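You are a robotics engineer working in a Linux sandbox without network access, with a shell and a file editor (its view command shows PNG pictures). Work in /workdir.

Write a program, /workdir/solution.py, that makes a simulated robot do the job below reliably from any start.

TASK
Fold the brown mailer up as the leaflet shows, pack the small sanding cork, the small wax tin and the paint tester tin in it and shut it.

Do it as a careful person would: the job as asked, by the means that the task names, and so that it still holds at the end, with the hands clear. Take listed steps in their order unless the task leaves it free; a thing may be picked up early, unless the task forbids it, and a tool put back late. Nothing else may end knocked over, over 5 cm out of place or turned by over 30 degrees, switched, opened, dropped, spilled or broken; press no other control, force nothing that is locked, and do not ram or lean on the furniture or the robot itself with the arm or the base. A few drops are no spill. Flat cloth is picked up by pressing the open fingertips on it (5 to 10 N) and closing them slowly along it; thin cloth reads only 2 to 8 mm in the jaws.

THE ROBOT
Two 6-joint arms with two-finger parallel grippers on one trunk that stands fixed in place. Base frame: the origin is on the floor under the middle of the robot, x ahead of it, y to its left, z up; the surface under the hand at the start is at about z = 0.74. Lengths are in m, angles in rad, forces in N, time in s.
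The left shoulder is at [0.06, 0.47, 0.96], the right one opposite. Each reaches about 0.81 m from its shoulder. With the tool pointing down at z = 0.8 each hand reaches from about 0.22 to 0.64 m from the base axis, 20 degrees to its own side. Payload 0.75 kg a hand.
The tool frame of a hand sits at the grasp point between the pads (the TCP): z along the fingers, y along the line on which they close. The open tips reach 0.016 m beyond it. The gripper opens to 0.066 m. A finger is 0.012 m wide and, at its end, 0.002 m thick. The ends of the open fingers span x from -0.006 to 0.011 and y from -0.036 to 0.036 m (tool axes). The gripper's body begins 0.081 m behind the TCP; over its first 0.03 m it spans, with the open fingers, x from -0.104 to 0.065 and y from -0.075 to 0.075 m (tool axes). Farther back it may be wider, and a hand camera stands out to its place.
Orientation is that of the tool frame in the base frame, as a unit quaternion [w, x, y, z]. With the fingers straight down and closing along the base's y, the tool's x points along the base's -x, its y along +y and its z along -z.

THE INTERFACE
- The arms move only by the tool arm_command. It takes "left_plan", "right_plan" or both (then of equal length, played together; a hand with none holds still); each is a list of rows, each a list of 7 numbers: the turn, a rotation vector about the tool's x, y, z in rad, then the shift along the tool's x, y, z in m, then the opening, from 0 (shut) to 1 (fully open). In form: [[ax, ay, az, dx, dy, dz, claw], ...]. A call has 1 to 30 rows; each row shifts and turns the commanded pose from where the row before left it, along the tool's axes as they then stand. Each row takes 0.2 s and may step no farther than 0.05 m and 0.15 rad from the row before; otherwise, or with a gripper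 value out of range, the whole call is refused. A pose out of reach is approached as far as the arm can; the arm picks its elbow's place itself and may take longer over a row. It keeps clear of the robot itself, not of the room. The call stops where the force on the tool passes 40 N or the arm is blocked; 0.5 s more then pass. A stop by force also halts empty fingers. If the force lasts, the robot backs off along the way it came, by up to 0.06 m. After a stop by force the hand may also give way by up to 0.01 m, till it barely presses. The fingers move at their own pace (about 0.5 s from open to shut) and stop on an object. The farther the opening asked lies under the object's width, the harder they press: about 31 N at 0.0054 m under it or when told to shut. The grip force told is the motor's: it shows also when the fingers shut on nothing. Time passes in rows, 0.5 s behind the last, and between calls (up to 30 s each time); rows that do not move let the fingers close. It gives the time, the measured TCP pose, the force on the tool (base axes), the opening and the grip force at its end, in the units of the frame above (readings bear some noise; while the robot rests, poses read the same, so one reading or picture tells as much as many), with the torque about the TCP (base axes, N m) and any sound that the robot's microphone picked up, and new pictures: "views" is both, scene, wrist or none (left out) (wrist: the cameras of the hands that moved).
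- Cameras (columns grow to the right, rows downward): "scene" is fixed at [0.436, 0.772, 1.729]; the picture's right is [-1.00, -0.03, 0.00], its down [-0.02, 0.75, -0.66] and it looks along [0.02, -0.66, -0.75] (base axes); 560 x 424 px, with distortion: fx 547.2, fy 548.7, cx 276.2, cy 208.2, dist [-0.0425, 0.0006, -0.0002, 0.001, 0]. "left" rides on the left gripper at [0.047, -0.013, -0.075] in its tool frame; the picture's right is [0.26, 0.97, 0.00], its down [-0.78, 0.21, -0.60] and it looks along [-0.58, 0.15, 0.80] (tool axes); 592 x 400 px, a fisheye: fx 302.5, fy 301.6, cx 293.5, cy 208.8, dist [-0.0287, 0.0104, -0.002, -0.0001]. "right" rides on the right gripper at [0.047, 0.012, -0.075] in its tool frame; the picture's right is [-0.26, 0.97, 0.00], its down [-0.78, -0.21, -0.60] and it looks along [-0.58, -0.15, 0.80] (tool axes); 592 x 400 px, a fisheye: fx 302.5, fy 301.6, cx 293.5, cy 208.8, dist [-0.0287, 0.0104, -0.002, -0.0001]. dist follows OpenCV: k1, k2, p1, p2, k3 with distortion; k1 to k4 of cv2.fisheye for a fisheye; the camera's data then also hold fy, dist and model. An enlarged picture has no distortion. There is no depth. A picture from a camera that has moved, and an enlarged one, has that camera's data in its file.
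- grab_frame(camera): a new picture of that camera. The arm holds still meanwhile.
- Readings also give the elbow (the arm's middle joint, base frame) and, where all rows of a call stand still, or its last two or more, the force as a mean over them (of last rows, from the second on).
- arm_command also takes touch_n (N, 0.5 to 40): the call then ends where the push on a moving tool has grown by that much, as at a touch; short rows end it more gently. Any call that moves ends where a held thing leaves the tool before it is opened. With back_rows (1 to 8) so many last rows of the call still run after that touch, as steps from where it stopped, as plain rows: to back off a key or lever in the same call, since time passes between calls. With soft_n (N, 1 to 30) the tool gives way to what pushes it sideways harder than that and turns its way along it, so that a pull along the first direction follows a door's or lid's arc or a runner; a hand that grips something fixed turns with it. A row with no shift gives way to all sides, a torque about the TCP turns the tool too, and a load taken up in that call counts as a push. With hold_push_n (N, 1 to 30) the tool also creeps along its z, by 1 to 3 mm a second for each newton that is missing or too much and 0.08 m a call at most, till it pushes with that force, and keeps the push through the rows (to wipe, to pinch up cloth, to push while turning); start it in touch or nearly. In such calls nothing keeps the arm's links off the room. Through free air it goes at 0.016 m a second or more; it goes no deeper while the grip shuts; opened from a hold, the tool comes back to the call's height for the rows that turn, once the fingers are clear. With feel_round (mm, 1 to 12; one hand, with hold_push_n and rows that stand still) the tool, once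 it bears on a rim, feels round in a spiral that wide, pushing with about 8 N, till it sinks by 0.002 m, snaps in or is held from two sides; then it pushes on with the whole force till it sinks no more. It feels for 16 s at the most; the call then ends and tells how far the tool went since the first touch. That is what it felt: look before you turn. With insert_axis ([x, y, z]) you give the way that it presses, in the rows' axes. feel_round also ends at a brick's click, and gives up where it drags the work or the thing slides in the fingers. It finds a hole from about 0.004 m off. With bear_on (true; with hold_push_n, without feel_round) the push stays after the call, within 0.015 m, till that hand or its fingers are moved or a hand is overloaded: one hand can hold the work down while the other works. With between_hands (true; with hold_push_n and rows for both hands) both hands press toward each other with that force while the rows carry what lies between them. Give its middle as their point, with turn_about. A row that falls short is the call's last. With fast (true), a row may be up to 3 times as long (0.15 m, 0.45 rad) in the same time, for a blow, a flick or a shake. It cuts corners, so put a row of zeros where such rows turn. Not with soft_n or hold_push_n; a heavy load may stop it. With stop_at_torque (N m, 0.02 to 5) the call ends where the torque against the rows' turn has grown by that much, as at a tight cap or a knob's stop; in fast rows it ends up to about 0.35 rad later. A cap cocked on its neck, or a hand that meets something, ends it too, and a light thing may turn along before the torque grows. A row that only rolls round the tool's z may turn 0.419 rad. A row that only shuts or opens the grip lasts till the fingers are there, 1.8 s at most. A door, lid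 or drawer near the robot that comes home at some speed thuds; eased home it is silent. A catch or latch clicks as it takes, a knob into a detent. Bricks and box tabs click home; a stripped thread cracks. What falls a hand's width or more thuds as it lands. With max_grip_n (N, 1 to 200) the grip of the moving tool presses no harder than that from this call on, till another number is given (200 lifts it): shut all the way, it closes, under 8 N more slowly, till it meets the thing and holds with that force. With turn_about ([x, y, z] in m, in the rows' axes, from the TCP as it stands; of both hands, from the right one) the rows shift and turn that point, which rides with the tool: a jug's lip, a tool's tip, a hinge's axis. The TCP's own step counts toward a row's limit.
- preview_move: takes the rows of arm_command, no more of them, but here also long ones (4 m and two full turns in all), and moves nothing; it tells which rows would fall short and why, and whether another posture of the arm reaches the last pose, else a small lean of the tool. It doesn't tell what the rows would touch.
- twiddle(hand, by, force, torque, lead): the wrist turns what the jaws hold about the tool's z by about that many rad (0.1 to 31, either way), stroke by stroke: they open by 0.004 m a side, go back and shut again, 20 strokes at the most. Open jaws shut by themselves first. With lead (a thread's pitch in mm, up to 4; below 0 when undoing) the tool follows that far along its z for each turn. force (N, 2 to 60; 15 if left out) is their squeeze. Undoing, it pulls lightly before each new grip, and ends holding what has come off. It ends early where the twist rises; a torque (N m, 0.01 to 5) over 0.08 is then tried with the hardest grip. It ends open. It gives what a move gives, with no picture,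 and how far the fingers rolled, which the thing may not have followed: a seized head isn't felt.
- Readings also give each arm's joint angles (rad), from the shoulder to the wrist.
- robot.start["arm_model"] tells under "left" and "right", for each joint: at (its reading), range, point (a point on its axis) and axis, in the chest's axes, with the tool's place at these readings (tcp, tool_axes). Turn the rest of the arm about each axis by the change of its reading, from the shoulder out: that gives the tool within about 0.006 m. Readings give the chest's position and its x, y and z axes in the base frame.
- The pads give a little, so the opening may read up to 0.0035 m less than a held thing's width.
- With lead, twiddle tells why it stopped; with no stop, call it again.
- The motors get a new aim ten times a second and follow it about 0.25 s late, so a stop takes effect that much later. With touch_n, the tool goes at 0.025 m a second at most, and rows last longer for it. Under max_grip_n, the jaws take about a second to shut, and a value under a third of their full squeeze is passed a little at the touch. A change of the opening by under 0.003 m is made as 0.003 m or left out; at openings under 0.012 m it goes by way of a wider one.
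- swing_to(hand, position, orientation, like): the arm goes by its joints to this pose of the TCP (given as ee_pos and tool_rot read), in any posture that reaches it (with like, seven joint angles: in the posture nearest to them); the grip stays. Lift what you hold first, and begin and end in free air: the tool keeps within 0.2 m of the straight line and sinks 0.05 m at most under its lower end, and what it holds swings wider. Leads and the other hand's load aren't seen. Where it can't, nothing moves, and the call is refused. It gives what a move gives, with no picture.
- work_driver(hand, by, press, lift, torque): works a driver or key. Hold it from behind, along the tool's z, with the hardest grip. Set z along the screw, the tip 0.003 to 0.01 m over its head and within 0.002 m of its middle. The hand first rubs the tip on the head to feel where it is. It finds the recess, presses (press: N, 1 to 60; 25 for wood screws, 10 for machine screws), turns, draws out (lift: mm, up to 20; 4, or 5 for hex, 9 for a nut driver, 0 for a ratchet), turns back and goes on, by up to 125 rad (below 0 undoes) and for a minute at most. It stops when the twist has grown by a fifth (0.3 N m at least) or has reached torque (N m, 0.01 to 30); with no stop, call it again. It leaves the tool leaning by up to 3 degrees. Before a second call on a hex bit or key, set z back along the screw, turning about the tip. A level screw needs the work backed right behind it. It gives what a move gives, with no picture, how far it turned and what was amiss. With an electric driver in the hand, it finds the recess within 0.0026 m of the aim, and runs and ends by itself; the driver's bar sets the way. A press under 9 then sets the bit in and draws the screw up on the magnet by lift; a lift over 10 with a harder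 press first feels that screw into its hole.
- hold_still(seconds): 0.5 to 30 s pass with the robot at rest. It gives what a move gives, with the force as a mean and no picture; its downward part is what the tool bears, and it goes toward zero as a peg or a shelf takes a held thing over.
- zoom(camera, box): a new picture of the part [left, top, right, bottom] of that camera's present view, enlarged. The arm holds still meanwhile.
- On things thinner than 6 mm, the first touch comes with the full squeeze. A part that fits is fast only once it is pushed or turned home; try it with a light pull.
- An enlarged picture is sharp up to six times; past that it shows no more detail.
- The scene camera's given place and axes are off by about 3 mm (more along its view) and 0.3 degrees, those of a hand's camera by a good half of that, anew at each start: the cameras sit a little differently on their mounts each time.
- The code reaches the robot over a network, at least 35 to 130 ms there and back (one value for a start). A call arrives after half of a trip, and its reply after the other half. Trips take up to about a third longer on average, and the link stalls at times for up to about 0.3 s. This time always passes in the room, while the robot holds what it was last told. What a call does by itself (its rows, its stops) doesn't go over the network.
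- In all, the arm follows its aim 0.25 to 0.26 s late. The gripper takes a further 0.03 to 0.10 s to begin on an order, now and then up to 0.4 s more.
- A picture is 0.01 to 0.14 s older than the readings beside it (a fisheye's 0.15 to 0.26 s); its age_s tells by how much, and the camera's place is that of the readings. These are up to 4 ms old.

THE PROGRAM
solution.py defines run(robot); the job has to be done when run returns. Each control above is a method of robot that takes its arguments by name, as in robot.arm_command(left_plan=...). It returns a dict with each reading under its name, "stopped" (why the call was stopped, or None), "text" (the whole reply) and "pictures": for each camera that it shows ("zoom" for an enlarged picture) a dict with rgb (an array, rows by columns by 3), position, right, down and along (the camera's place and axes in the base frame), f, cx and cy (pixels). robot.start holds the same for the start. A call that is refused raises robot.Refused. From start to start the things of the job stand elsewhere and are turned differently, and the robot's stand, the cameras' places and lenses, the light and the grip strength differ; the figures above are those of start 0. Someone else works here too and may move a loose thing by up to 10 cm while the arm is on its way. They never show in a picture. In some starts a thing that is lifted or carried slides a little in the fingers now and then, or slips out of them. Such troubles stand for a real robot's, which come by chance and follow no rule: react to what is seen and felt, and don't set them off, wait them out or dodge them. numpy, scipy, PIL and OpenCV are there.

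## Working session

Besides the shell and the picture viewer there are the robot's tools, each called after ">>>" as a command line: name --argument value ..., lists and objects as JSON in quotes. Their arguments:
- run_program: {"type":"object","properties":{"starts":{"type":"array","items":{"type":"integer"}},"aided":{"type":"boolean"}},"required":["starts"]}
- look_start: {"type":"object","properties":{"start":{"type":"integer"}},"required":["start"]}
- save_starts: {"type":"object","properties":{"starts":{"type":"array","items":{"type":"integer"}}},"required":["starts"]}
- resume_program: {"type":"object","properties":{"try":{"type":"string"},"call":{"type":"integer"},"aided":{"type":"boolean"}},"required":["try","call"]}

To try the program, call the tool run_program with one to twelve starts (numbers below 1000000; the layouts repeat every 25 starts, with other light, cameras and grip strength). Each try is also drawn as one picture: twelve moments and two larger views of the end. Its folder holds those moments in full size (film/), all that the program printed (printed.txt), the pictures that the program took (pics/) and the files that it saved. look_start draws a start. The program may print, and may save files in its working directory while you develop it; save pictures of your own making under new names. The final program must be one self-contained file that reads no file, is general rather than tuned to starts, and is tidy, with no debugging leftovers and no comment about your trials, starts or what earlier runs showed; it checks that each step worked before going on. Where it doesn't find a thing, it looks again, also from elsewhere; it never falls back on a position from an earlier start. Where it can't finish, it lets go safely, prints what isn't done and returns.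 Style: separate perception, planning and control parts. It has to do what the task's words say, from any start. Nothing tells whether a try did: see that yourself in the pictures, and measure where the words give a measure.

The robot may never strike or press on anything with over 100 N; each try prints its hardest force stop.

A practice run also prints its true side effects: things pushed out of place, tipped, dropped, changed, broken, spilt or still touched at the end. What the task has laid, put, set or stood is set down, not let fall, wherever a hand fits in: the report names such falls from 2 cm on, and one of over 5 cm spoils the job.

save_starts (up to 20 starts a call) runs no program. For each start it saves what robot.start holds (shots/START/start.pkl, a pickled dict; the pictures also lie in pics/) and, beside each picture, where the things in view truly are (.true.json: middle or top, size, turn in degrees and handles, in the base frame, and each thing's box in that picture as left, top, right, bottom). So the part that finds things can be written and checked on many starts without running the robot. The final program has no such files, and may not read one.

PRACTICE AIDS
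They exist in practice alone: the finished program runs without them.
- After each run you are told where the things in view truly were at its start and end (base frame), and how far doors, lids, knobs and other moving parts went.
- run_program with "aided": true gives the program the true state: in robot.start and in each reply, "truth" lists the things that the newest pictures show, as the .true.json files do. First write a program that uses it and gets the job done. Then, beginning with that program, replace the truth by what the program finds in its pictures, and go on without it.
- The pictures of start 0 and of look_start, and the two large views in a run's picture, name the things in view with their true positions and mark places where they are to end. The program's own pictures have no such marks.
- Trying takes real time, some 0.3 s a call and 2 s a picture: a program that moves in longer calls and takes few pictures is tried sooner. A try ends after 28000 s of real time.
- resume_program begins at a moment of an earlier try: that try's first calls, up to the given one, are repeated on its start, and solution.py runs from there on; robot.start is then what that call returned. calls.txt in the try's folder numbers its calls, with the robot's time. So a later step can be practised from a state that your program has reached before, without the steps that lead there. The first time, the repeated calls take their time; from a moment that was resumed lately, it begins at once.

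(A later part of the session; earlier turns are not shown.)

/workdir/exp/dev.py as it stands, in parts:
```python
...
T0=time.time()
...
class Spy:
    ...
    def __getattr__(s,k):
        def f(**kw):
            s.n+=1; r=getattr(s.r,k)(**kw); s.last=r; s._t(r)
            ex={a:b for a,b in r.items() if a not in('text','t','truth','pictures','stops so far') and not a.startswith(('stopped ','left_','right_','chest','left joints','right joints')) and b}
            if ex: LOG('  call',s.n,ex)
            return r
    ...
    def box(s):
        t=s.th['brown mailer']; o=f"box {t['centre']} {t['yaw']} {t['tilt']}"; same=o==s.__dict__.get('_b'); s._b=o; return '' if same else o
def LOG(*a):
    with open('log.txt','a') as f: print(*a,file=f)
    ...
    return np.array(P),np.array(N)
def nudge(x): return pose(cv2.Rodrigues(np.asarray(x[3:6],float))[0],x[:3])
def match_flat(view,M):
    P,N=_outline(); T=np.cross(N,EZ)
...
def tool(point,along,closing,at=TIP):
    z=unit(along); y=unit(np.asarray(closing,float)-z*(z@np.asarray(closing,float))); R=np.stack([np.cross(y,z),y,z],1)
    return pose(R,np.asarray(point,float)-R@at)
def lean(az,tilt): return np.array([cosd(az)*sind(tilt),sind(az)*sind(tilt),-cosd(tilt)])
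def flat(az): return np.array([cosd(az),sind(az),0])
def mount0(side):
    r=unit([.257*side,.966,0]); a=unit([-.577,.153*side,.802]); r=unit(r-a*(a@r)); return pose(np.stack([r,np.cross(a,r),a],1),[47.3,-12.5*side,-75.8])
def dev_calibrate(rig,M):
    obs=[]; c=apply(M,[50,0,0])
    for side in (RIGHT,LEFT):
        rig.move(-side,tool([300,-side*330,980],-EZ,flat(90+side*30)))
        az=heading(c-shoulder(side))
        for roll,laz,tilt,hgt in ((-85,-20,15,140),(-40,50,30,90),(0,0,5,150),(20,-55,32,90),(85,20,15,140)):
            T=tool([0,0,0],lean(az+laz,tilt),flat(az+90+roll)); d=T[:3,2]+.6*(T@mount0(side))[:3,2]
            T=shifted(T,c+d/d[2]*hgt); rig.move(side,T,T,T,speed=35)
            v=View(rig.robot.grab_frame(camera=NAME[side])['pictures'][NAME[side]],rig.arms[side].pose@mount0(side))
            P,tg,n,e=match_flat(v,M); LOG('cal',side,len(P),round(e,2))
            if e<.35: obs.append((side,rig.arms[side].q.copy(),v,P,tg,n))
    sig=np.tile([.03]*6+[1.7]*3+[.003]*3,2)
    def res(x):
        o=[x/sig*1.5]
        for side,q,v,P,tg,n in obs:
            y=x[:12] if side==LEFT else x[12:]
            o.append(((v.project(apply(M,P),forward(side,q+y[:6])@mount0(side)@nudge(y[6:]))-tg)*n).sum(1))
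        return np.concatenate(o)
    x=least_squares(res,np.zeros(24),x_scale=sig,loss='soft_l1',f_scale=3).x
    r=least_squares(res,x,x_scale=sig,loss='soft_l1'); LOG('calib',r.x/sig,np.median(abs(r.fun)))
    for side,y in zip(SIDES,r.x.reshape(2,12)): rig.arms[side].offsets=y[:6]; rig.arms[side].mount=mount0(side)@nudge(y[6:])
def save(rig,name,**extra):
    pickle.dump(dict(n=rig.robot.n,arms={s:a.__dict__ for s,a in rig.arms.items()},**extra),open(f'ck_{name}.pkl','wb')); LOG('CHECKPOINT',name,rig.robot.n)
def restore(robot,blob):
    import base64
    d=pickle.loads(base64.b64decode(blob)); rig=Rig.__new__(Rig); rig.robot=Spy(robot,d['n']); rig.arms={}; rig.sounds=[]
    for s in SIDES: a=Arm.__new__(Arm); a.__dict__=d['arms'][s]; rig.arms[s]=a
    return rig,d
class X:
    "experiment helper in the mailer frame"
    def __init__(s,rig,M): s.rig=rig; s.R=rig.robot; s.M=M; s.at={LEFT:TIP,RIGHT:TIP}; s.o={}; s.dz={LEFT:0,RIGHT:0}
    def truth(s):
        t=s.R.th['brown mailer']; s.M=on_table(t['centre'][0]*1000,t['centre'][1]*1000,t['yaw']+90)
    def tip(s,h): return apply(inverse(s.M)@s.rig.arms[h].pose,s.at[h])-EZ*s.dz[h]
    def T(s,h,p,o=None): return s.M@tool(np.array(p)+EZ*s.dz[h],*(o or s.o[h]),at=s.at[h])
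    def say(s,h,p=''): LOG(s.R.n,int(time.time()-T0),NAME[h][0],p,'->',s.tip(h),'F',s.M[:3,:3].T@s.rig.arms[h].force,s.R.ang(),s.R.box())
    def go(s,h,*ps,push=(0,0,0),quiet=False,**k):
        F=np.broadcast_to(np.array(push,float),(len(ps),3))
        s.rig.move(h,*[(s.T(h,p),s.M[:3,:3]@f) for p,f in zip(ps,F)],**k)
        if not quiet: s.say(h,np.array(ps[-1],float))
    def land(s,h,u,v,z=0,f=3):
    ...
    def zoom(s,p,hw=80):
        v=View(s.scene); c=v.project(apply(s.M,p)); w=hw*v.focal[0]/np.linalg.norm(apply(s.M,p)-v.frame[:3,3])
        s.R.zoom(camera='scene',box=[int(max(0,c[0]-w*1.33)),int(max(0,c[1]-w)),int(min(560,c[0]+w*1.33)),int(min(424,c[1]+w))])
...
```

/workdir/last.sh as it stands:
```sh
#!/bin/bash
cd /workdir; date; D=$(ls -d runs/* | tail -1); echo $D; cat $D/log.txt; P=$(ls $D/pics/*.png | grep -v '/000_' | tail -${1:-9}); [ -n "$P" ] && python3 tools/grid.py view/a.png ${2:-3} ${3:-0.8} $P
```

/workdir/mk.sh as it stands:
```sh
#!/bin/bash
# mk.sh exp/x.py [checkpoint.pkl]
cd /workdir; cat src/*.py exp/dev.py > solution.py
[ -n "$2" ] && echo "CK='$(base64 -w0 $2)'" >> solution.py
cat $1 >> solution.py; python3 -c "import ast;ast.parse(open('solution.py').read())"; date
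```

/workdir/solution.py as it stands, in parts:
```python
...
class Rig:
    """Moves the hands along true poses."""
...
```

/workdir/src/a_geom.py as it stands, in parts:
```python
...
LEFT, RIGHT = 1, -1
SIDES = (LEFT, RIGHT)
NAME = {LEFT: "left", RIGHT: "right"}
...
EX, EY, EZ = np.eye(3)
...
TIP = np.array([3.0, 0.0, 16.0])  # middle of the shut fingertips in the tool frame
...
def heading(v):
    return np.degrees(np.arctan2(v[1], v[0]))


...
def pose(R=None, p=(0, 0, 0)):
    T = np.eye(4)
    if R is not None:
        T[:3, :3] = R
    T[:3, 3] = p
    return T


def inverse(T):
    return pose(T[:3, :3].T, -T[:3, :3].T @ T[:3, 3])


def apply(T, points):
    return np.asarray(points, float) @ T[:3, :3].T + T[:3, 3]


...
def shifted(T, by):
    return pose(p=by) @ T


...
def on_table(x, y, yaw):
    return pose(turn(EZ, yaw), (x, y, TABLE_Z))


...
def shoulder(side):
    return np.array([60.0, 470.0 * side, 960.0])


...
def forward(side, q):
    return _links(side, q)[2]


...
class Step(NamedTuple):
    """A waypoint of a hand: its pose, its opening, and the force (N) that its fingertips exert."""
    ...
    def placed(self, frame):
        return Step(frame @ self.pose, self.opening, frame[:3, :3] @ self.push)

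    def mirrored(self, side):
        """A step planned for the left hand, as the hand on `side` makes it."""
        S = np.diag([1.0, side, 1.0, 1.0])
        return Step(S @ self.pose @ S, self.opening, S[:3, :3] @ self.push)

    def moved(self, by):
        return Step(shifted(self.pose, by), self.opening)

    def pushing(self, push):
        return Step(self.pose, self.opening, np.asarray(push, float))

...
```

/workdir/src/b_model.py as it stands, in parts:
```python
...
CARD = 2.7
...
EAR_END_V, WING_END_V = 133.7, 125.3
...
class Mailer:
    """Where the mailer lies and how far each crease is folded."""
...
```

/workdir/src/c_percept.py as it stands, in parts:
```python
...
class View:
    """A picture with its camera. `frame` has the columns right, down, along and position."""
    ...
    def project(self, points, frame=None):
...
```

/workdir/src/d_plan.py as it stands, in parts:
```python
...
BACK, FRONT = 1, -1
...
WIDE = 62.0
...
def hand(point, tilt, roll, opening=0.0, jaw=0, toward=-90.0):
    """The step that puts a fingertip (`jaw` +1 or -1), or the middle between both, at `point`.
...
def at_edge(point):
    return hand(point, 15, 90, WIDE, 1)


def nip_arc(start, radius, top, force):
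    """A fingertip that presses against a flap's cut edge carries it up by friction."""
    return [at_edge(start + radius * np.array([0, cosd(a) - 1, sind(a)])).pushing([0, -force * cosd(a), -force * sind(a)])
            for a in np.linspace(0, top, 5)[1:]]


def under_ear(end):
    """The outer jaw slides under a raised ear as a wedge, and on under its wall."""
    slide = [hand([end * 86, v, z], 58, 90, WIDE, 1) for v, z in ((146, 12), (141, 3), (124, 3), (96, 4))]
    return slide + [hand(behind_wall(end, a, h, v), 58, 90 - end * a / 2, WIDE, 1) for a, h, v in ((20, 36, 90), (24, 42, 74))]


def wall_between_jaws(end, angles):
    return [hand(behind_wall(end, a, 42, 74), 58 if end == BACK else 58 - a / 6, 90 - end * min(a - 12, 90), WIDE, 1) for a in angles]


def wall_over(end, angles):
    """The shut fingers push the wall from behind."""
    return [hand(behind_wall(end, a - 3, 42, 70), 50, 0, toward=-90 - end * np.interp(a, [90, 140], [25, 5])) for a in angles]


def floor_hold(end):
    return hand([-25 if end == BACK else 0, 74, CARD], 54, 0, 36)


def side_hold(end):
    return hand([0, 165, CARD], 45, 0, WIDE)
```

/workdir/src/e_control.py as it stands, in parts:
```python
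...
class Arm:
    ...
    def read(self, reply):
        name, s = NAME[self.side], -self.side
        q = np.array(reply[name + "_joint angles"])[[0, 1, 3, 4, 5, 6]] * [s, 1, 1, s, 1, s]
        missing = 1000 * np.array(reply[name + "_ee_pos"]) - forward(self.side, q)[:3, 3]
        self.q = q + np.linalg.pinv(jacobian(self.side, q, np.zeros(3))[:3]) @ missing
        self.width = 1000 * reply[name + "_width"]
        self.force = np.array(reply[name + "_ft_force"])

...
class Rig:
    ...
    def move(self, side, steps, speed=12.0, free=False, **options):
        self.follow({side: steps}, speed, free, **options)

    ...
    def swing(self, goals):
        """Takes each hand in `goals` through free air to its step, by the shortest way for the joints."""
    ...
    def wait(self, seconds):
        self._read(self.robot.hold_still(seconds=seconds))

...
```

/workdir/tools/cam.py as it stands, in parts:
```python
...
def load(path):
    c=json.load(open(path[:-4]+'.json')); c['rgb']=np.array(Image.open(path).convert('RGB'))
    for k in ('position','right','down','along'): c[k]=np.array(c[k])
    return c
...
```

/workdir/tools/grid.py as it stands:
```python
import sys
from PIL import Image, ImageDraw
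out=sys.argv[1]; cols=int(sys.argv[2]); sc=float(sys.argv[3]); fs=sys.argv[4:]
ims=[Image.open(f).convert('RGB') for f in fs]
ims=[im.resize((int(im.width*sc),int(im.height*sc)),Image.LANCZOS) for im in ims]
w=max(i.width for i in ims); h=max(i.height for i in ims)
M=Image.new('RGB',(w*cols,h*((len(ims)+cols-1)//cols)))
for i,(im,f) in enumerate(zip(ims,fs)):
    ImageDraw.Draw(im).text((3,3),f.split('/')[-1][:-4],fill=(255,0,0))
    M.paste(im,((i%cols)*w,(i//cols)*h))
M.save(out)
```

```bash
cd /workdir && python3 - <<'EOF'
s=open('src/d_plan.py').read()
s=s.replace("74, CARD], 54, 0, 36)","74, CARD], 48, 0, 36)")
s=s.replace("np.interp(a, [90, 140], [25, 5])","np.interp(a, [90, 140], [25 if end == BACK else 10, 0])")
s+='''def backed_off(step, distance=70.0):
    return step.moved(-distance * step.pose[:3, 2])


def standby():
    return hand([0, 250, 170], 25, 50, WIDE)


'''
open('src/d_plan.py','w').write(s)
d=open('old/dev.py').read()
d=d[:d.index('def dev_calibrate')].replace("def nudge(x): return pose(cv2.Rodrigues(np.asarray(x[3:6],float))[0],x[:3])\n","")
d=d.replace("if ex: LOG('  call',s.n,ex)","if ex: LOG('  call',s.n,str(ex)[:190])")
d+='''def dev_calibrate(rig,M):
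    obs=[]; c=apply(M,[50,0,0])
    for side in (RIGHT,LEFT):
        rig.swing({-side:Step(tool([300,-side*330,980],-EZ,flat(90+side*30)),66)})
        az=heading(c-shoulder(side))
        for roll,laz,tilt,hgt in ((-85,-20,15,140),(-40,50,30,90),(0,0,5,150),(20,-55,32,90),(85,20,15,140)):
            T=tool([0,0,0],lean(az+laz,tilt),flat(az+90+roll)); d=T[:3,2]+.6*(T@mount0(side))[:3,2]
            T=Step(shifted(T,c+d/d[2]*hgt),66); rig.swing({side:T})
            v=View(rig.robot.grab_frame(camera=NAME[side])['pictures'][NAME[side]],rig.arms[side].pose@mount0(side)) if rig.wait(.5) is None else 0
            P,tg,n,e=match_flat(v,M)
            if e<.35: obs.append((side,rig.arms[side].q.copy(),v,P,tg,n))
    sig=np.tile([.03]*6+[1.7]*3+[.003]*3,2)
    def res(x):
        o=[x/sig*1.5]
        for side,q,v,P,tg,n in obs:
            y=x[:12] if side==LEFT else x[12:]
            o.append(((v.project(apply(M,P),forward(side,q+y[:6])@mount0(side)@nudge(y[6:]))-tg)*n).sum(1))
        return np.concatenate(o)
    x=least_squares(res,np.zeros(24),x_scale=sig,loss='soft_l1',f_scale=3).x
    r=least_squares(res,x,x_scale=sig,loss='soft_l1'); LOG('calib',len(obs),r.x/sig,np.median(abs(r.fun)))
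    for side,y in zip(SIDES,r.x.reshape(2,12)): rig.arms[side].offsets=y[:6]; rig.arms[side].mount=mount0(side)@nudge(y[6:])
TN={'front':'front wall','back':'back wall','lid':'lid','tuck':'tuck flap'}
for _s in SIDES:
    for _a,_b in (('front ear',)*2,('back ear',)*2,('outer','outer wall'),('top','wall top'),('inner','inner wall'),('wing','lid wing')): TN[_a,_s]=NAME[_s]+' '+_b
def short(n): return n if isinstance(n,str) else ''.join(w[0] for w in n[0].split())+'LR'[n[1]<0]
def true_mailer(R):
    t=R.th['brown mailer']; return Mailer(on_table(t['centre'][0]*1000,t['centre'][1]*1000,t['yaw']+90),{k:R.th[v]['now'] for k,v in TN.items() if v in R.th})
def changes(R):
    old=R.__dict__.setdefault('_a',{}); o=[]
    for k,v in TN.items():
        if v in R.th and abs(R.th[v]['now']-old.get(k,0))>1: old[k]=R.th[v]['now']; o.append(f'{short(k)}={old[k]:.0f}')
    return ' '.join(o)+' '+R.box()
class _P(pickle.Pickler):
    def persistent_id(s,o):
        if isinstance(o,Spy): return 'robot'
        if isinstance(o,type) and globals().get(o.__name__) is o and o.__module__==Rig.__module__: return o.__name__
def save(job,name):
    R=job.rig.robot
    with open(f'ck_{name}.pkl','wb') as f: _P(f).dump((R.n,R.th,job))
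    LOG('CHECKPOINT',name,R.n,'t',R.last.get('t'),'real',int(time.time()-T0))
def restore(robot):
    import base64,io
    R=Spy(robot)
    class U(pickle.Unpickler):
        def persistent_load(s,p): return R if p=='robot' else globals()[p]
    R.n,th,job=U(io.BytesIO(base64.b64decode(CK))).load(); R.th=th|R.th; return job
def dev_zoom(job,p=(0,0,60),hw=150):
    v=job.dev_scene; c=v.project(apply(job.mailer.frame,p)); w=hw*v.focal[0]/np.linalg.norm(apply(job.mailer.frame,p)-v.frame[:3,3])
    job.rig.robot.zoom(camera='scene',box=[int(max(0,c[0]-w*1.33)),int(max(0,c[1]-w)),int(min(560,c[0]+w*1.33)),int(min(424,c[1]+w))])
def _hook():
    do=Job.do
    def f(s,side,steps,*a,**k):
        try: do(s,side,steps,*a,**k)
        finally:
            R=s.rig.robot; A=s.rig.arms[side]; Q=s.mailer.frame[:3,:3].T*np.array([[1],[side],[1]])
            LOG(R.n,NAME[side][0],apply(steps[-1].pose,TIP).round().astype(int),'miss',Q@A.miss,'F',(Q@A.force).round().astype(int),'w%.0f'%A.width,changes(R))
    Job.do=f
_hook()
def use_truth():
    def look(s,*a,**k): s.mailer=true_mailer(s.rig.robot)
    Job.look=look
def dev_start(robot):
    job=Job(Spy(robot)); job.dev_scene=View(robot.start['pictures']['scene']); job.dev_scene.rgb=None
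    return job
'''
open('exp/dev.py','w').write(d)
EOF
cat > src/f_job.py <<'EOF'
# ======================================================================================
# The job
# ======================================================================================


class Job:
    def __init__(self, robot):
        self.rig = Rig(robot)
        self.mailer = None

    # ---- moving in the mailer's frame

    def in_base(self, side, step):
        return step.mirrored(side).placed(self.mailer.frame)

    def now(self, side):
        """Where a hand is, as a step for the left hand."""
        arm = self.rig.arms[side]
        return Step(inverse(self.mailer.frame) @ arm.pose, arm.opening).mirrored(side)

    def do(self, side, steps, speed=12.0, free=False, **options):
        self.rig.move(side, [self.in_base(side, step) for step in steps], speed, free, **options)

    def approach(self, side, step, distance=70.0):
        self.rig.swing({side: self.in_base(side, backed_off(step, distance).moved(25 * EZ))})
        self.do(side, [backed_off(step, distance / 2), step], 25, free=True)

    def withdraw(self, side, distance=70.0):
        step = self.now(side)
        self.do(side, [backed_off(step, distance / 2), backed_off(step, distance).moved(25 * EZ)], 25, free=True)

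    def stand_by(self, *sides):
        self.rig.swing({side: self.in_base(side, standby()) for side in sides})

    def press(self, side, step, force=15.0):
        """Sets the fingertips down and leaves them pressing."""
        self.approach(side, step.moved(12 * EZ))
        self.do(side, [step.moved(EZ), step.pushing(-force * EZ)], 6)

    # ---- folding

    def nip(self, side, u, edge_v, radius, top, force=5.0):
        outside = at_edge(np.array([u, edge_v + 5, 0]))
        self.press(side, outside, 6.0)
        level = (self.now(side).pose - outside.pose)[2, 3]
        butting = at_edge(np.array([u, edge_v + 1, level]))
        self.do(side, [outside.moved(level * EZ).pushing(-2.5 * EZ), butting.pushing([0, -force, -2.5])], 2.5)
        start = np.array([u, edge_v + 1, level]) + (self.now(side).pose - butting.pose)[:3, 3] * [0, 1, 1]
        arc = nip_arc(start, radius, top, force)
        self.do(side, arc, 12)
        self.do(side, [arc[-1].moved([0, 15, 10])])
EOF
cat > exp/e10.py <<'EOF'
def run(robot):
    use_truth(); j=dev_start(robot); j.look(); dev_calibrate(j.rig,j.mailer.frame); j.stand_by(LEFT,RIGHT); save(j,'cal')
    st=hand([30,30,CARD],30,0,WIDE); j.press(RIGHT,st,8)
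    j.rig.move(RIGHT,[st.pushing(-8*EZ).mirrored(RIGHT).placed(on_table(315,-30,0))],8); j.look(); j.withdraw(RIGHT); j.look()
    j.press(LEFT,floor_hold(BACK)); j.look(); save(j,'held')
    for i in range(4):
        j.nip(RIGHT,78,EAR_END_V,49,36); j.look()
        if j.mailer.folds['back ear',RIGHT]>6: break
    j.withdraw(RIGHT); save(j,'ear')
    s=under_ear(BACK); j.approach(RIGHT,s[0])
    for t in s[1:]: j.do(RIGHT,[t],6)
    dev_zoom(j)
    for A in ((35,50),(65,80),(95,110)): j.do(RIGHT,wall_between_jaws(BACK,A))
    dev_zoom(j); j.do(RIGHT,wall_between_jaws(BACK,(90,70,50,35))); j.withdraw(RIGHT,100); j.withdraw(LEFT,100); j.look(); dev_zoom(j); save(j,'back1')
    j.press(LEFT,side_hold(BACK)); j.look()
    a0=j.mailer.folds['back']-15; j.approach(RIGHT,wall_over(BACK,[a0])[0],100)
    for A in ((60,75,90),(105,120,135),(150,165)): j.do(RIGHT,wall_over(BACK,A))
    dev_zoom(j); j.do(RIGHT,wall_over(BACK,(145,125,105,85,65))); j.withdraw(RIGHT,100); j.look(); dev_zoom(j); save(j,'back2')
EOF
./mk.sh exp/e10.py
```

```text
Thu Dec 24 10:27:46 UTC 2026
```

>>> run_program --starts '[19]' --aided true

```text
start 19: the program crashed; ended at 57 s after 37 calls; force stops 1, the hardest at 40 N; side effects: wm box is still touched; wm box back is still touched; picture: runs/019_start19/film.png
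truly, at the start (base frame, m): brown mailer middle [0.297, -0.059, 0.741], turned -90.0 degrees; small sanding cork middle [0.324, 0.331, 0.749], turned 111.0 degrees; brown mailer inside top [0.301, -0.059, 0.743], turned -90.0 degrees; small wax tin middle [0.401, 0.208, 0.75], turned 74.0 degrees; paint tester tin middle [0.493, 0.274, 0.753], turned -133.0 degrees; brown mailer back wall middle [0.38, -0.059, 0.741], turned to -0.0 degrees (shut 90.0, open 0.0); brown mailer left back ear middle [0.378, 0.05, 0.741], turned to 0.0 degrees (shut 90.0, open 0.0); brown mailer left outer wall middle [0.296, 0.058, 0.741], turned to -0.0 degrees (shut 90.0, open 0.0); brown mailer left wall top middle [0.296, 0.091, 0.741], turned to 0.0 degrees (shut 90.0, open 0.0); brown mailer lid middle [0.461, -0.059, 0.741], turned to -0.0 degrees (shut 90.0, open 0.0); brown mailer left lid wing middle [0.461, 0.04, 0.741], turned to 0.0 degrees (shut 90.0, open 0.0); brown mailer front wall middle [0.214, -0.059, 0.741], turned to -0.0 degrees (shut 90.0, open 0.0); brown mailer left inner wall middle [0.296, 0.123, 0.741], turned to 0.0 degrees (shut 90.0, open 0.0); brown mailer left front ear middle [0.215, 0.049, 0.741], turned to -0.0 degrees (shut 90.0, open 0.0); brown mailer right back ear middle [0.378, -0.167, 0.741], turned to 0.0 degrees (shut 90.0, open 0.0); brown mailer right outer wall middle [0.297, -0.177, 0.741], turned to -0.0 degrees (shut 90.0, open 0.0)
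truly, at the end (base frame, m): brown mailer middle [0.299, -0.055, 0.741], turned -90.0 degrees; small sanding cork middle [0.324, 0.331, 0.749], turned 111.0 degrees; brown mailer inside top [0.303, -0.055, 0.743], turned -90.0 degrees; small wax tin middle [0.401, 0.208, 0.75], turned 74.0 degrees; paint tester tin middle [0.493, 0.274, 0.753], turned -133.0 degrees; brown mailer back wall middle [0.382, -0.055, 0.741], turned to 0.0 degrees (shut 90.0, open 0.0); brown mailer right outer wall middle [0.299, -0.173, 0.742], turned to 0.0 degrees (shut 90.0, open 0.0); brown mailer right back ear middle [0.381, -0.164, 0.742], turned to 0.1 degrees (shut 90.0, open 0.0); brown mailer front wall middle [0.216, -0.056, 0.742], turned to 0.0 degrees (shut 90.0, open 0.0); brown mailer right wall top middle [0.299, -0.205, 0.742], turned to -0.0 degrees (shut 90.0, open 0.0); brown mailer right front ear middle [0.218, -0.164, 0.742], turned to 0.0 degrees (shut 90.0, open 0.0); brown mailer lid middle [0.463, -0.055, 0.742], turned to -0.0 degrees (shut 90.0, open 0.0); brown mailer right lid wing middle [0.464, -0.153, 0.742], turned to 0.0 degrees (shut 90.0, open 0.0); brown mailer right inner wall middle [0.299, -0.237, 0.742], turned to -0.0 degrees (shut 90.0, open 0.0); brown mailer left back ear middle [0.38, 0.053, 0.742], turned to 0.2 degrees (shut 90.0, open 0.0); brown mailer left outer wall middle [0.299, 0.062, 0.742], turned to 0.1 degrees (shut 90.0, open 0.0)
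truly, parts that move: brown mailer back wall turns from 90 (shut) to 0 (open) degrees: -0 at the start, -0 to -0 on the way, 0 at the end; brown mailer left back ear turns from 90 (shut) to 0 (open) degrees: 0 at the start, 0 to 0.2 on the way, 0.2 at the end; brown mailer left outer wall turns from 90 (shut) to 0 (open) degrees: -0 at the start, -0 to 0.1 on the way, 0.1 at the end; brown mailer left wall top turns from 90 (shut) to 0 (open) degrees: 0 at the start, 0 to 0 on the way, 0 at the end; brown mailer lid turns from 90 (shut) to 0 (open) degrees: -0 at the start, -0 to -0 on the way, -0 at the end; brown mailer left lid wing turns from 90 (shut) to 0 (open) degrees: 0 at the start, 0 to 0 on the way, 0 at the end; brown mailer front wall turns from 90 (shut) to 0 (open) degrees: -0 at the start, -0 to -0 on the way, 0 at the end; brown mailer left inner wall turns from 90 (shut) to 0 (open) degrees: 0 at the start, 0 to 0 on the way, 0 at the end
Traceback (most recent call last):
  File "solution.py", line 721, in run
    j.rig.move(RIGHT,[st.pushing(-8*EZ).mirrored(RIGHT).placed(on_table(315,-30,0))],8); j.look(); j.withdraw(RIGHT); j.look()
    ~~~~~~~~~~^^^^^^^^^^^^^^^^^^^^^^^^^^^^^^^^^^^^^^^^^^^^^^^^^^^^^^^^^^^^^^^^^^^^^^^^^
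  File "solution.py", line 496, in move
    self.follow({side: steps}, speed, free, **options)
    ~~~~~~~~~~~^^^^^^^^^^^^^^^^^^^^^^^^^^^^^^^^^^^^^^^
  File "solution.py", line 509, in follow
    self._play({side: steps[1:] for side, steps in dense.items()}, free, **options)
    ~~~~~~~~~~^^^^^^^^^^^^^^^^^^^^^^^^^^^^^^^^^^^^^^^^^^^^^^^^^^^^^^^^^^^^^^^^^^^^^
  File "solution.py", line 542, in _play
    raise Trouble(reply["stopped"])
<run_path>.Trouble: stopped in row 3 (right hand): the force on the tool passed its limit at 40 N (the readings are from after the stop); the commanded pose is now the measured one
```

```bash
cd /workdir && ./last.sh 5 3 0.8
```

```text
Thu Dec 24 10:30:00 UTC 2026
runs/019_start19
calib 10 [-0.5  0.6 -0.6  1.8  0.4 -2.  -1.5 -0.1  1.1  0.2  1.8  0.6  0.4 -0.4  0.4  0.1 -1.1  0.8  0.8 -0.6 -1.4 -1.5  1.2  0.6] 0.2915904598379032
CHECKPOINT cal 33 t 51.5 real 70
35 r [30 30 15] miss [-0.5  0.5  0.9] F [-4  4  4] w62  box [0.297, -0.059, 0.741] -90.0 0
36 r [30 30  3] miss [ 1.  -1.2  4.2] F [-6  8 21] w62  box [0.297, -0.058, 0.741] -90.0 0
  call 37 {'stopped': 'stopped in row 3 (right hand): the force on the tool passed its limit at 40 N (the readings are from after the stop); the commanded pose is now the measured one'}
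```

```bash
cd /workdir && ls && cat mk.sh last.sh && wc -l src/* exp/* tools/*
```

```text
exp
last.sh
mk.sh
old
pics
runs
shots
solution.py
src
start0
tools
view
#!/bin/bash
# mk.sh exp/x.py [checkpoint.pkl]
cd /workdir; cat src/*.py exp/dev.py > solution.py
[ -n "$2" ] && echo "CK='$(base64 -w0 $2)'" >> solution.py
cat $1 >> solution.py; python3 -c "import ast;ast.parse(open('solution.py').read())"; date
#!/bin/bash
cd /workdir; date; D=$(ls -d runs/* | tail -1); echo $D; cat $D/log.txt; P=$(ls $D/pics/*.png | grep -v '/000_' | tail -${1:-9}); [ -n "$P" ] && python3 tools/grid.py view/a.png ${2:-3} ${3:-0.8} $P
   180 src/a_geom.py
    74 src/b_model.py
    42 src/c_percept.py
    70 src/d_plan.py
   185 src/e_control.py
    51 src/f_job.py
    31 exp/base0.py
   105 exp/cal0.pkl
   115 exp/dev.py
    18 exp/e1.py
    18 exp/e10.py
    13 exp/e2.py
    15 exp/e3.py
    17 exp/e4.py
    13 exp/e5.py
    20 exp/e6.py
    28 exp/e7.py
    30 exp/e8.py
    16 exp/e9.py
     9 tools/c1.py
    12 tools/cal0.py
    26 tools/cal1.py
    18 tools/cam.py
    63 tools/clear.py
    52 tools/fit0.py
    11 tools/grid.py
    21 tools/grip0.py
    20 tools/jm.py
    17 tools/kp.py
     5 tools/kp2.py
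    17 tools/mont.py
     9 tools/plat.py
    12 tools/plot.py
    15 tools/rect0.py
    14 tools/top.py
    13 tools/truthgeo.py
  1375 total
```

```bash
cd /workdir && cat src/a_geom.py src/b_model.py src/c_percept.py
```

```text
from typing import NamedTuple

import cv2
import numpy as np
from scipy.ndimage import map_coordinates
from scipy.optimize import least_squares
from scipy.spatial.transform import Rotation

# ======================================================================================
# Geometry and kinematics. Lengths are in mm, joint angles in rad, other angles in degrees.
# ======================================================================================

LEFT, RIGHT = 1, -1
SIDES = (LEFT, RIGHT)
NAME = {LEFT: "left", RIGHT: "right"}
TABLE_Z = 740.0
EX, EY, EZ = np.eye(3)

UPPER_ARM = np.array([59.55, 0.0, 300.0])
FOREARM, HAND_LENGTH = 300.0, 199.8
JOINT_LOW = np.array([-3.05, -1.81, 0.04, -3.05, 0.03, -3.05])  # the wrist keeps to one side of straight
JOINT_HIGH = np.array([3.05, 1.22, 3.10, 3.05, 2.19, 3.05])
TIP = np.array([3.0, 0.0, 16.0])  # middle of the shut fingertips in the tool frame
FULL_OPENING = 66.0


def unit(v):
    v = np.asarray(v, float)
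    return v / (np.linalg.norm(v, axis=-1, keepdims=True) + 1e-12)


def sind(a):
    return np.sin(np.radians(a))


def cosd(a):
    return np.cos(np.radians(a))


def wrap(a):
    return (a + 180.0) % 360.0 - 180.0


def heading(v):
    return np.degrees(np.arctan2(v[1], v[0]))


def turn(axis, degrees):
    return cv2.Rodrigues(np.radians(degrees) * unit(axis))[0]


def rotvec(R):
    return Rotation.from_matrix(R).as_rotvec()


def pose(R=None, p=(0, 0, 0)):
    T = np.eye(4)
    if R is not None:
        T[:3, :3] = R
    T[:3, 3] = p
    return T


def inverse(T):
    return pose(T[:3, :3].T, -T[:3, :3].T @ T[:3, 3])


def apply(T, points):
    return np.asarray(points, float) @ T[:3, :3].T + T[:3, 3]


def turn_about(point, axis, degrees):
    R = turn(axis, degrees)
    return pose(R, point - R @ point)


def shifted(T, by):
    return pose(p=by) @ T


def nudge(x):
    """The pose for a small shift (mm) and turn (rad), given as six numbers."""
    return pose(cv2.Rodrigues(np.array(x[3:6], float))[0], x[:3])


def on_table(x, y, yaw):
    return pose(turn(EZ, yaw), (x, y, TABLE_Z))


def blend(A, B, s):
    """The pose a share s of the way from A to B; the fingertips go straight."""
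    R = A[:3, :3] @ cv2.Rodrigues(s * rotvec(A[:3, :3].T @ B[:3, :3]))[0]
    return pose(R, (1 - s) * apply(A, TIP) + s * apply(B, TIP) - R @ TIP)


def _rz(a):
    c, s = np.cos(a), np.sin(a)
    return np.array([[c, -s, 0], [s, c, 0], [0, 0, 1.0]])


def _ry(a):
    c, s = np.cos(a), np.sin(a)
    return np.array([[c, 0, s], [0, 1.0, 0], [-s, 0, c]])


def shoulder(side):
    return np.array([60.0, 470.0 * side, 960.0])


def _links(side, q):
    """Joint axes, a point on each, and the tool pose. Both arms use the right arm's joint signs here."""
    upper = _rz(q[0]) @ _ry(q[1])
    fore = upper @ _ry(q[2]) @ _rz(q[3])
    R = fore @ _ry(q[4]) @ _rz(q[5])
    elbow = shoulder(side) + upper @ UPPER_ARM
    wrist = elbow + FOREARM * fore[:, 2]
    axes = np.array([EZ, upper[:, 1], upper[:, 1], fore[:, 2], fore[:, 1], R[:, 2]])
    points = np.array([shoulder(side), shoulder(side), elbow, wrist, wrist, wrist])
    return axes, points, pose(R, wrist + HAND_LENGTH * R[:, 2])


def forward(side, q):
    return _links(side, q)[2]


def jacobian(side, q, point=TIP):
    """Shift of a point of the tool (first three rows) and turn of the tool, for each joint."""
    axes, points, T = _links(side, q)
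    return np.hstack([np.cross(axes, apply(T, point) - points), axes]).T


def solve_arm(side, T, margin=0.0):
    """Joint angles for a tool pose; None if it is out of reach or within `margin` of a limit."""
    w = T[:3, 3] - HAND_LENGTH * T[:3, 2] - shoulder(side)
    upper, kink = np.linalg.norm(UPPER_ARM), np.arctan2(UPPER_ARM[0], UPPER_ARM[2])
    reach = np.linalg.norm(w)
    if not 120 < reach < upper + FOREARM - 1 - 100 * margin:
        return None
    bend = np.arccos((reach**2 - upper**2 - FOREARM**2) / (2 * upper * FOREARM))
    lean = np.arctan2(np.hypot(w[0], w[1]), w[2]) - np.arctan2(FOREARM * np.sin(bend), upper + FOREARM * np.cos(bend))
    waist = np.arctan2(w[1], w[0])
    M = (_rz(waist) @ _ry(lean + bend)).T @ T[:3, :3]
    q = np.array([waist, lean - kink, bend + kink, np.arctan2(M[1, 2], M[0, 2]),
                  np.arccos(np.clip(M[2, 2], -1, 1)), np.arctan2(M[2, 1], -M[2, 0])])
    return q if np.all(q > JOINT_LOW + margin) and np.all(q < JOINT_HIGH - margin) else None


class Step(NamedTuple):
    """A waypoint of a hand: its pose, its opening, and the force (N) that its fingertips exert."""

    pose: np.ndarray
    opening: float
    push: np.ndarray = np.zeros(3)

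    def placed(self, frame):
        return Step(frame @ self.pose, self.opening, frame[:3, :3] @ self.push)

    def mirrored(self, side):
        """A step planned for the left hand, as the hand on `side` makes it."""
        S = np.diag([1.0, side, 1.0, 1.0])
        return Step(S @ self.pose @ S, self.opening, S[:3, :3] @ self.push)

    def moved(self, by):
        return Step(shifted(self.pose, by), self.opening)

    def pushing(self, push):
        return Step(self.pose, self.opening, np.asarray(push, float))

    def opened(self, opening):
        return Step(self.pose, opening, self.push)

    def toward(self, other, s):
        return Step(blend(self.pose, other.pose, s), (1 - s) * self.opening + s * other.opening,
                    (1 - s) * self.push + s * other.push)


class Trouble(Exception):
    """A step could not be done."""


# ======================================================================================
# The mailer. Its frame lies on the table under the middle of the floor panel:
# x (u) runs toward the lid, y (v) to the left, z up. Panels are given as they lie flat.
# ======================================================================================

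CARD = 2.7
HALF_DEPTH, HALF_WIDTH, WALL = 54.0, 88.3, 58.0
EAR_V, WALL_TOP_V, INNER_V, INNER_END_V = 85.0, 146.4, 153.2, 207.7
LID_U, TUCK_U, TUCK_END_U, WING_V = 112.0, 216.0, 266.7, 77.0
EAR_END_V, WING_END_V = 133.7, 125.3


class Panel:
    """A stiff panel on a crease. `creased` lists the polygon's sides that are creases, not cuts."""

    def __init__(self, parent, hinge, outward, polygon, creased):
        self.parent = parent
        self.hinge = np.array([*hinge, CARD / 2])
        self.outward = np.array([*outward, 0.0])
        self.axis = np.cross(self.outward, EZ)
        self.polygon = np.array(polygon, float)
        self.creased = [i % len(polygon) for i in creased]


def _both_halves(half):
    return half + [(u, -v) for u, v in half[::-1]]


def _build_panels():
    panels = {
        "floor": Panel(None, (0, 0), (1, 0), _both_halves([(-54, 88.3), (54, 88.3)]), [0, 1, 2, 3]),
        "front": Panel("floor", (-HALF_DEPTH, 0), (-1, 0),
                       _both_halves([(-54, 85), (-112, 85), (-112, 10.5), (-104.5, 7.4), (-101.5, 0.1)]), [0, -2, -1]),
        "back": Panel("floor", (HALF_DEPTH, 0), (1, 0), _both_halves([(54, 85), (112, 85)]), [0, 1, 2, 3]),
        "lid": Panel("back", (LID_U, 0), (1, 0), _both_halves([(112, 77), (216, 77)]), [0, 1, 2, 3]),
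        "tuck": Panel("lid", (TUCK_U, 0), (1, 0), _both_halves(
            [(216, 72.3), (246.7, 72.3), (254.4, 70.8), (260.8, 66.4), (265.2, 60), (266.7, 52.3)]), [-1]),
    }
    ear = [(57, 85), (57, 129.7), (61, 133.7), (93.7, 133.7), (108.2, 109.3), (109.2, 85)]
    wing = [(114, 77), (116, 87.3), (122.3, 97.3), (130.7, 107), (143, 116.7), (158, 125.3), (191.7, 125.3), (208.5, 77)]
    for s in SIDES:
        for name, parent, polygon, creased in (
            ("front ear", "front", [(-u, v) for u, v in ear], [-1]),
            ("back ear", "back", ear, [-1]),
            ("outer", "floor", [(-55, 88.3), (-55, 146.4), (55, 146.4), (55, 88.3)], [1, 3]),
            ("top", ("outer", s), [(-51, 146.4), (-51, 153.2), (51, 153.2), (51, 146.4)], [1, 3]),
            ("inner", ("top", s), [(-50.7, 153.2), (-48, 207.7), (48, 207.7), (50.7, 153.2)], [3]),
            ("wing", "lid", wing, [-1]),
        ):
            panels[name, s] = Panel(parent, (0, s * polygon[0][1]), (0, s), [(u, s * v) for u, v in polygon], creased)
    return panels


PANELS = _build_panels()


class Mailer:
    """Where the mailer lies and how far each crease is folded."""

    def __init__(self, frame, folds=None):
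        self.frame = frame
        self.folds = {name: 0.0 for name in PANELS} | (folds or {})

    def folded(self, folds):
        return Mailer(self.frame, self.folds | folds)

    def placement(self, name):
        """Takes a point of a panel from the flat blank to the mailer's frame."""
        panel = PANELS[name]
        if panel.parent is None:
            return np.eye(4)
        return self.placement(panel.parent) @ turn_about(panel.hinge, panel.axis, self.folds[name])


# ======================================================================================
# Perception
# ======================================================================================


class View:
    """A picture with its camera. `frame` has the columns right, down, along and position."""

    def __init__(self, picture, frame=None):
        self.rgb = np.asarray(picture["rgb"])
        self.focal = np.array([picture["f"], picture.get("fy", picture["f"])])
        self.centre = np.array([picture["cx"], picture["cy"]])
        self.model, self.dist = picture.get("model"), picture.get("dist")
        self.frame = frame if frame is not None else self.reported_frame(picture)

    @staticmethod
    def reported_frame(picture):
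        R = Rotation.from_matrix(np.stack([picture[k] for k in ("right", "down", "along")], 1)).as_matrix()
        return pose(R, 1000 * np.asarray(picture["position"]))

    def project(self, points, frame=None):
        x, y, z = np.moveaxis(apply(inverse(self.frame if frame is None else frame), points), -1, 0)
        if self.model == "fisheye":
            r = np.hypot(x, y) + 1e-9
            angle = np.minimum(np.arctan2(r, z), 1.6)
            scale = angle * np.polyval([*self.dist[::-1], 1], angle**2) / r
            x, y = x * scale, y * scale
        else:
            x, y = x / np.maximum(z, 1), y / np.maximum(z, 1)
            if self.dist is not None:
                k1, k2, p1, p2, k3 = self.dist
                r2 = np.minimum(x * x + y * y, 2)
                gain = 1 + k1 * r2 + k2 * r2**2 + k3 * r2**3
                x, y = (x * gain + 2 * p1 * x * y + p2 * (r2 + 2 * x * x),
                        y * gain + p1 * (r2 + 2 * y * y) + 2 * p2 * x * y)
        return np.stack([x, y], -1) * self.focal + self.centre


def sample(image, pixels):
    return map_coordinates(image, [pixels[..., 1], pixels[..., 0]], order=1, cval=0.0)
```

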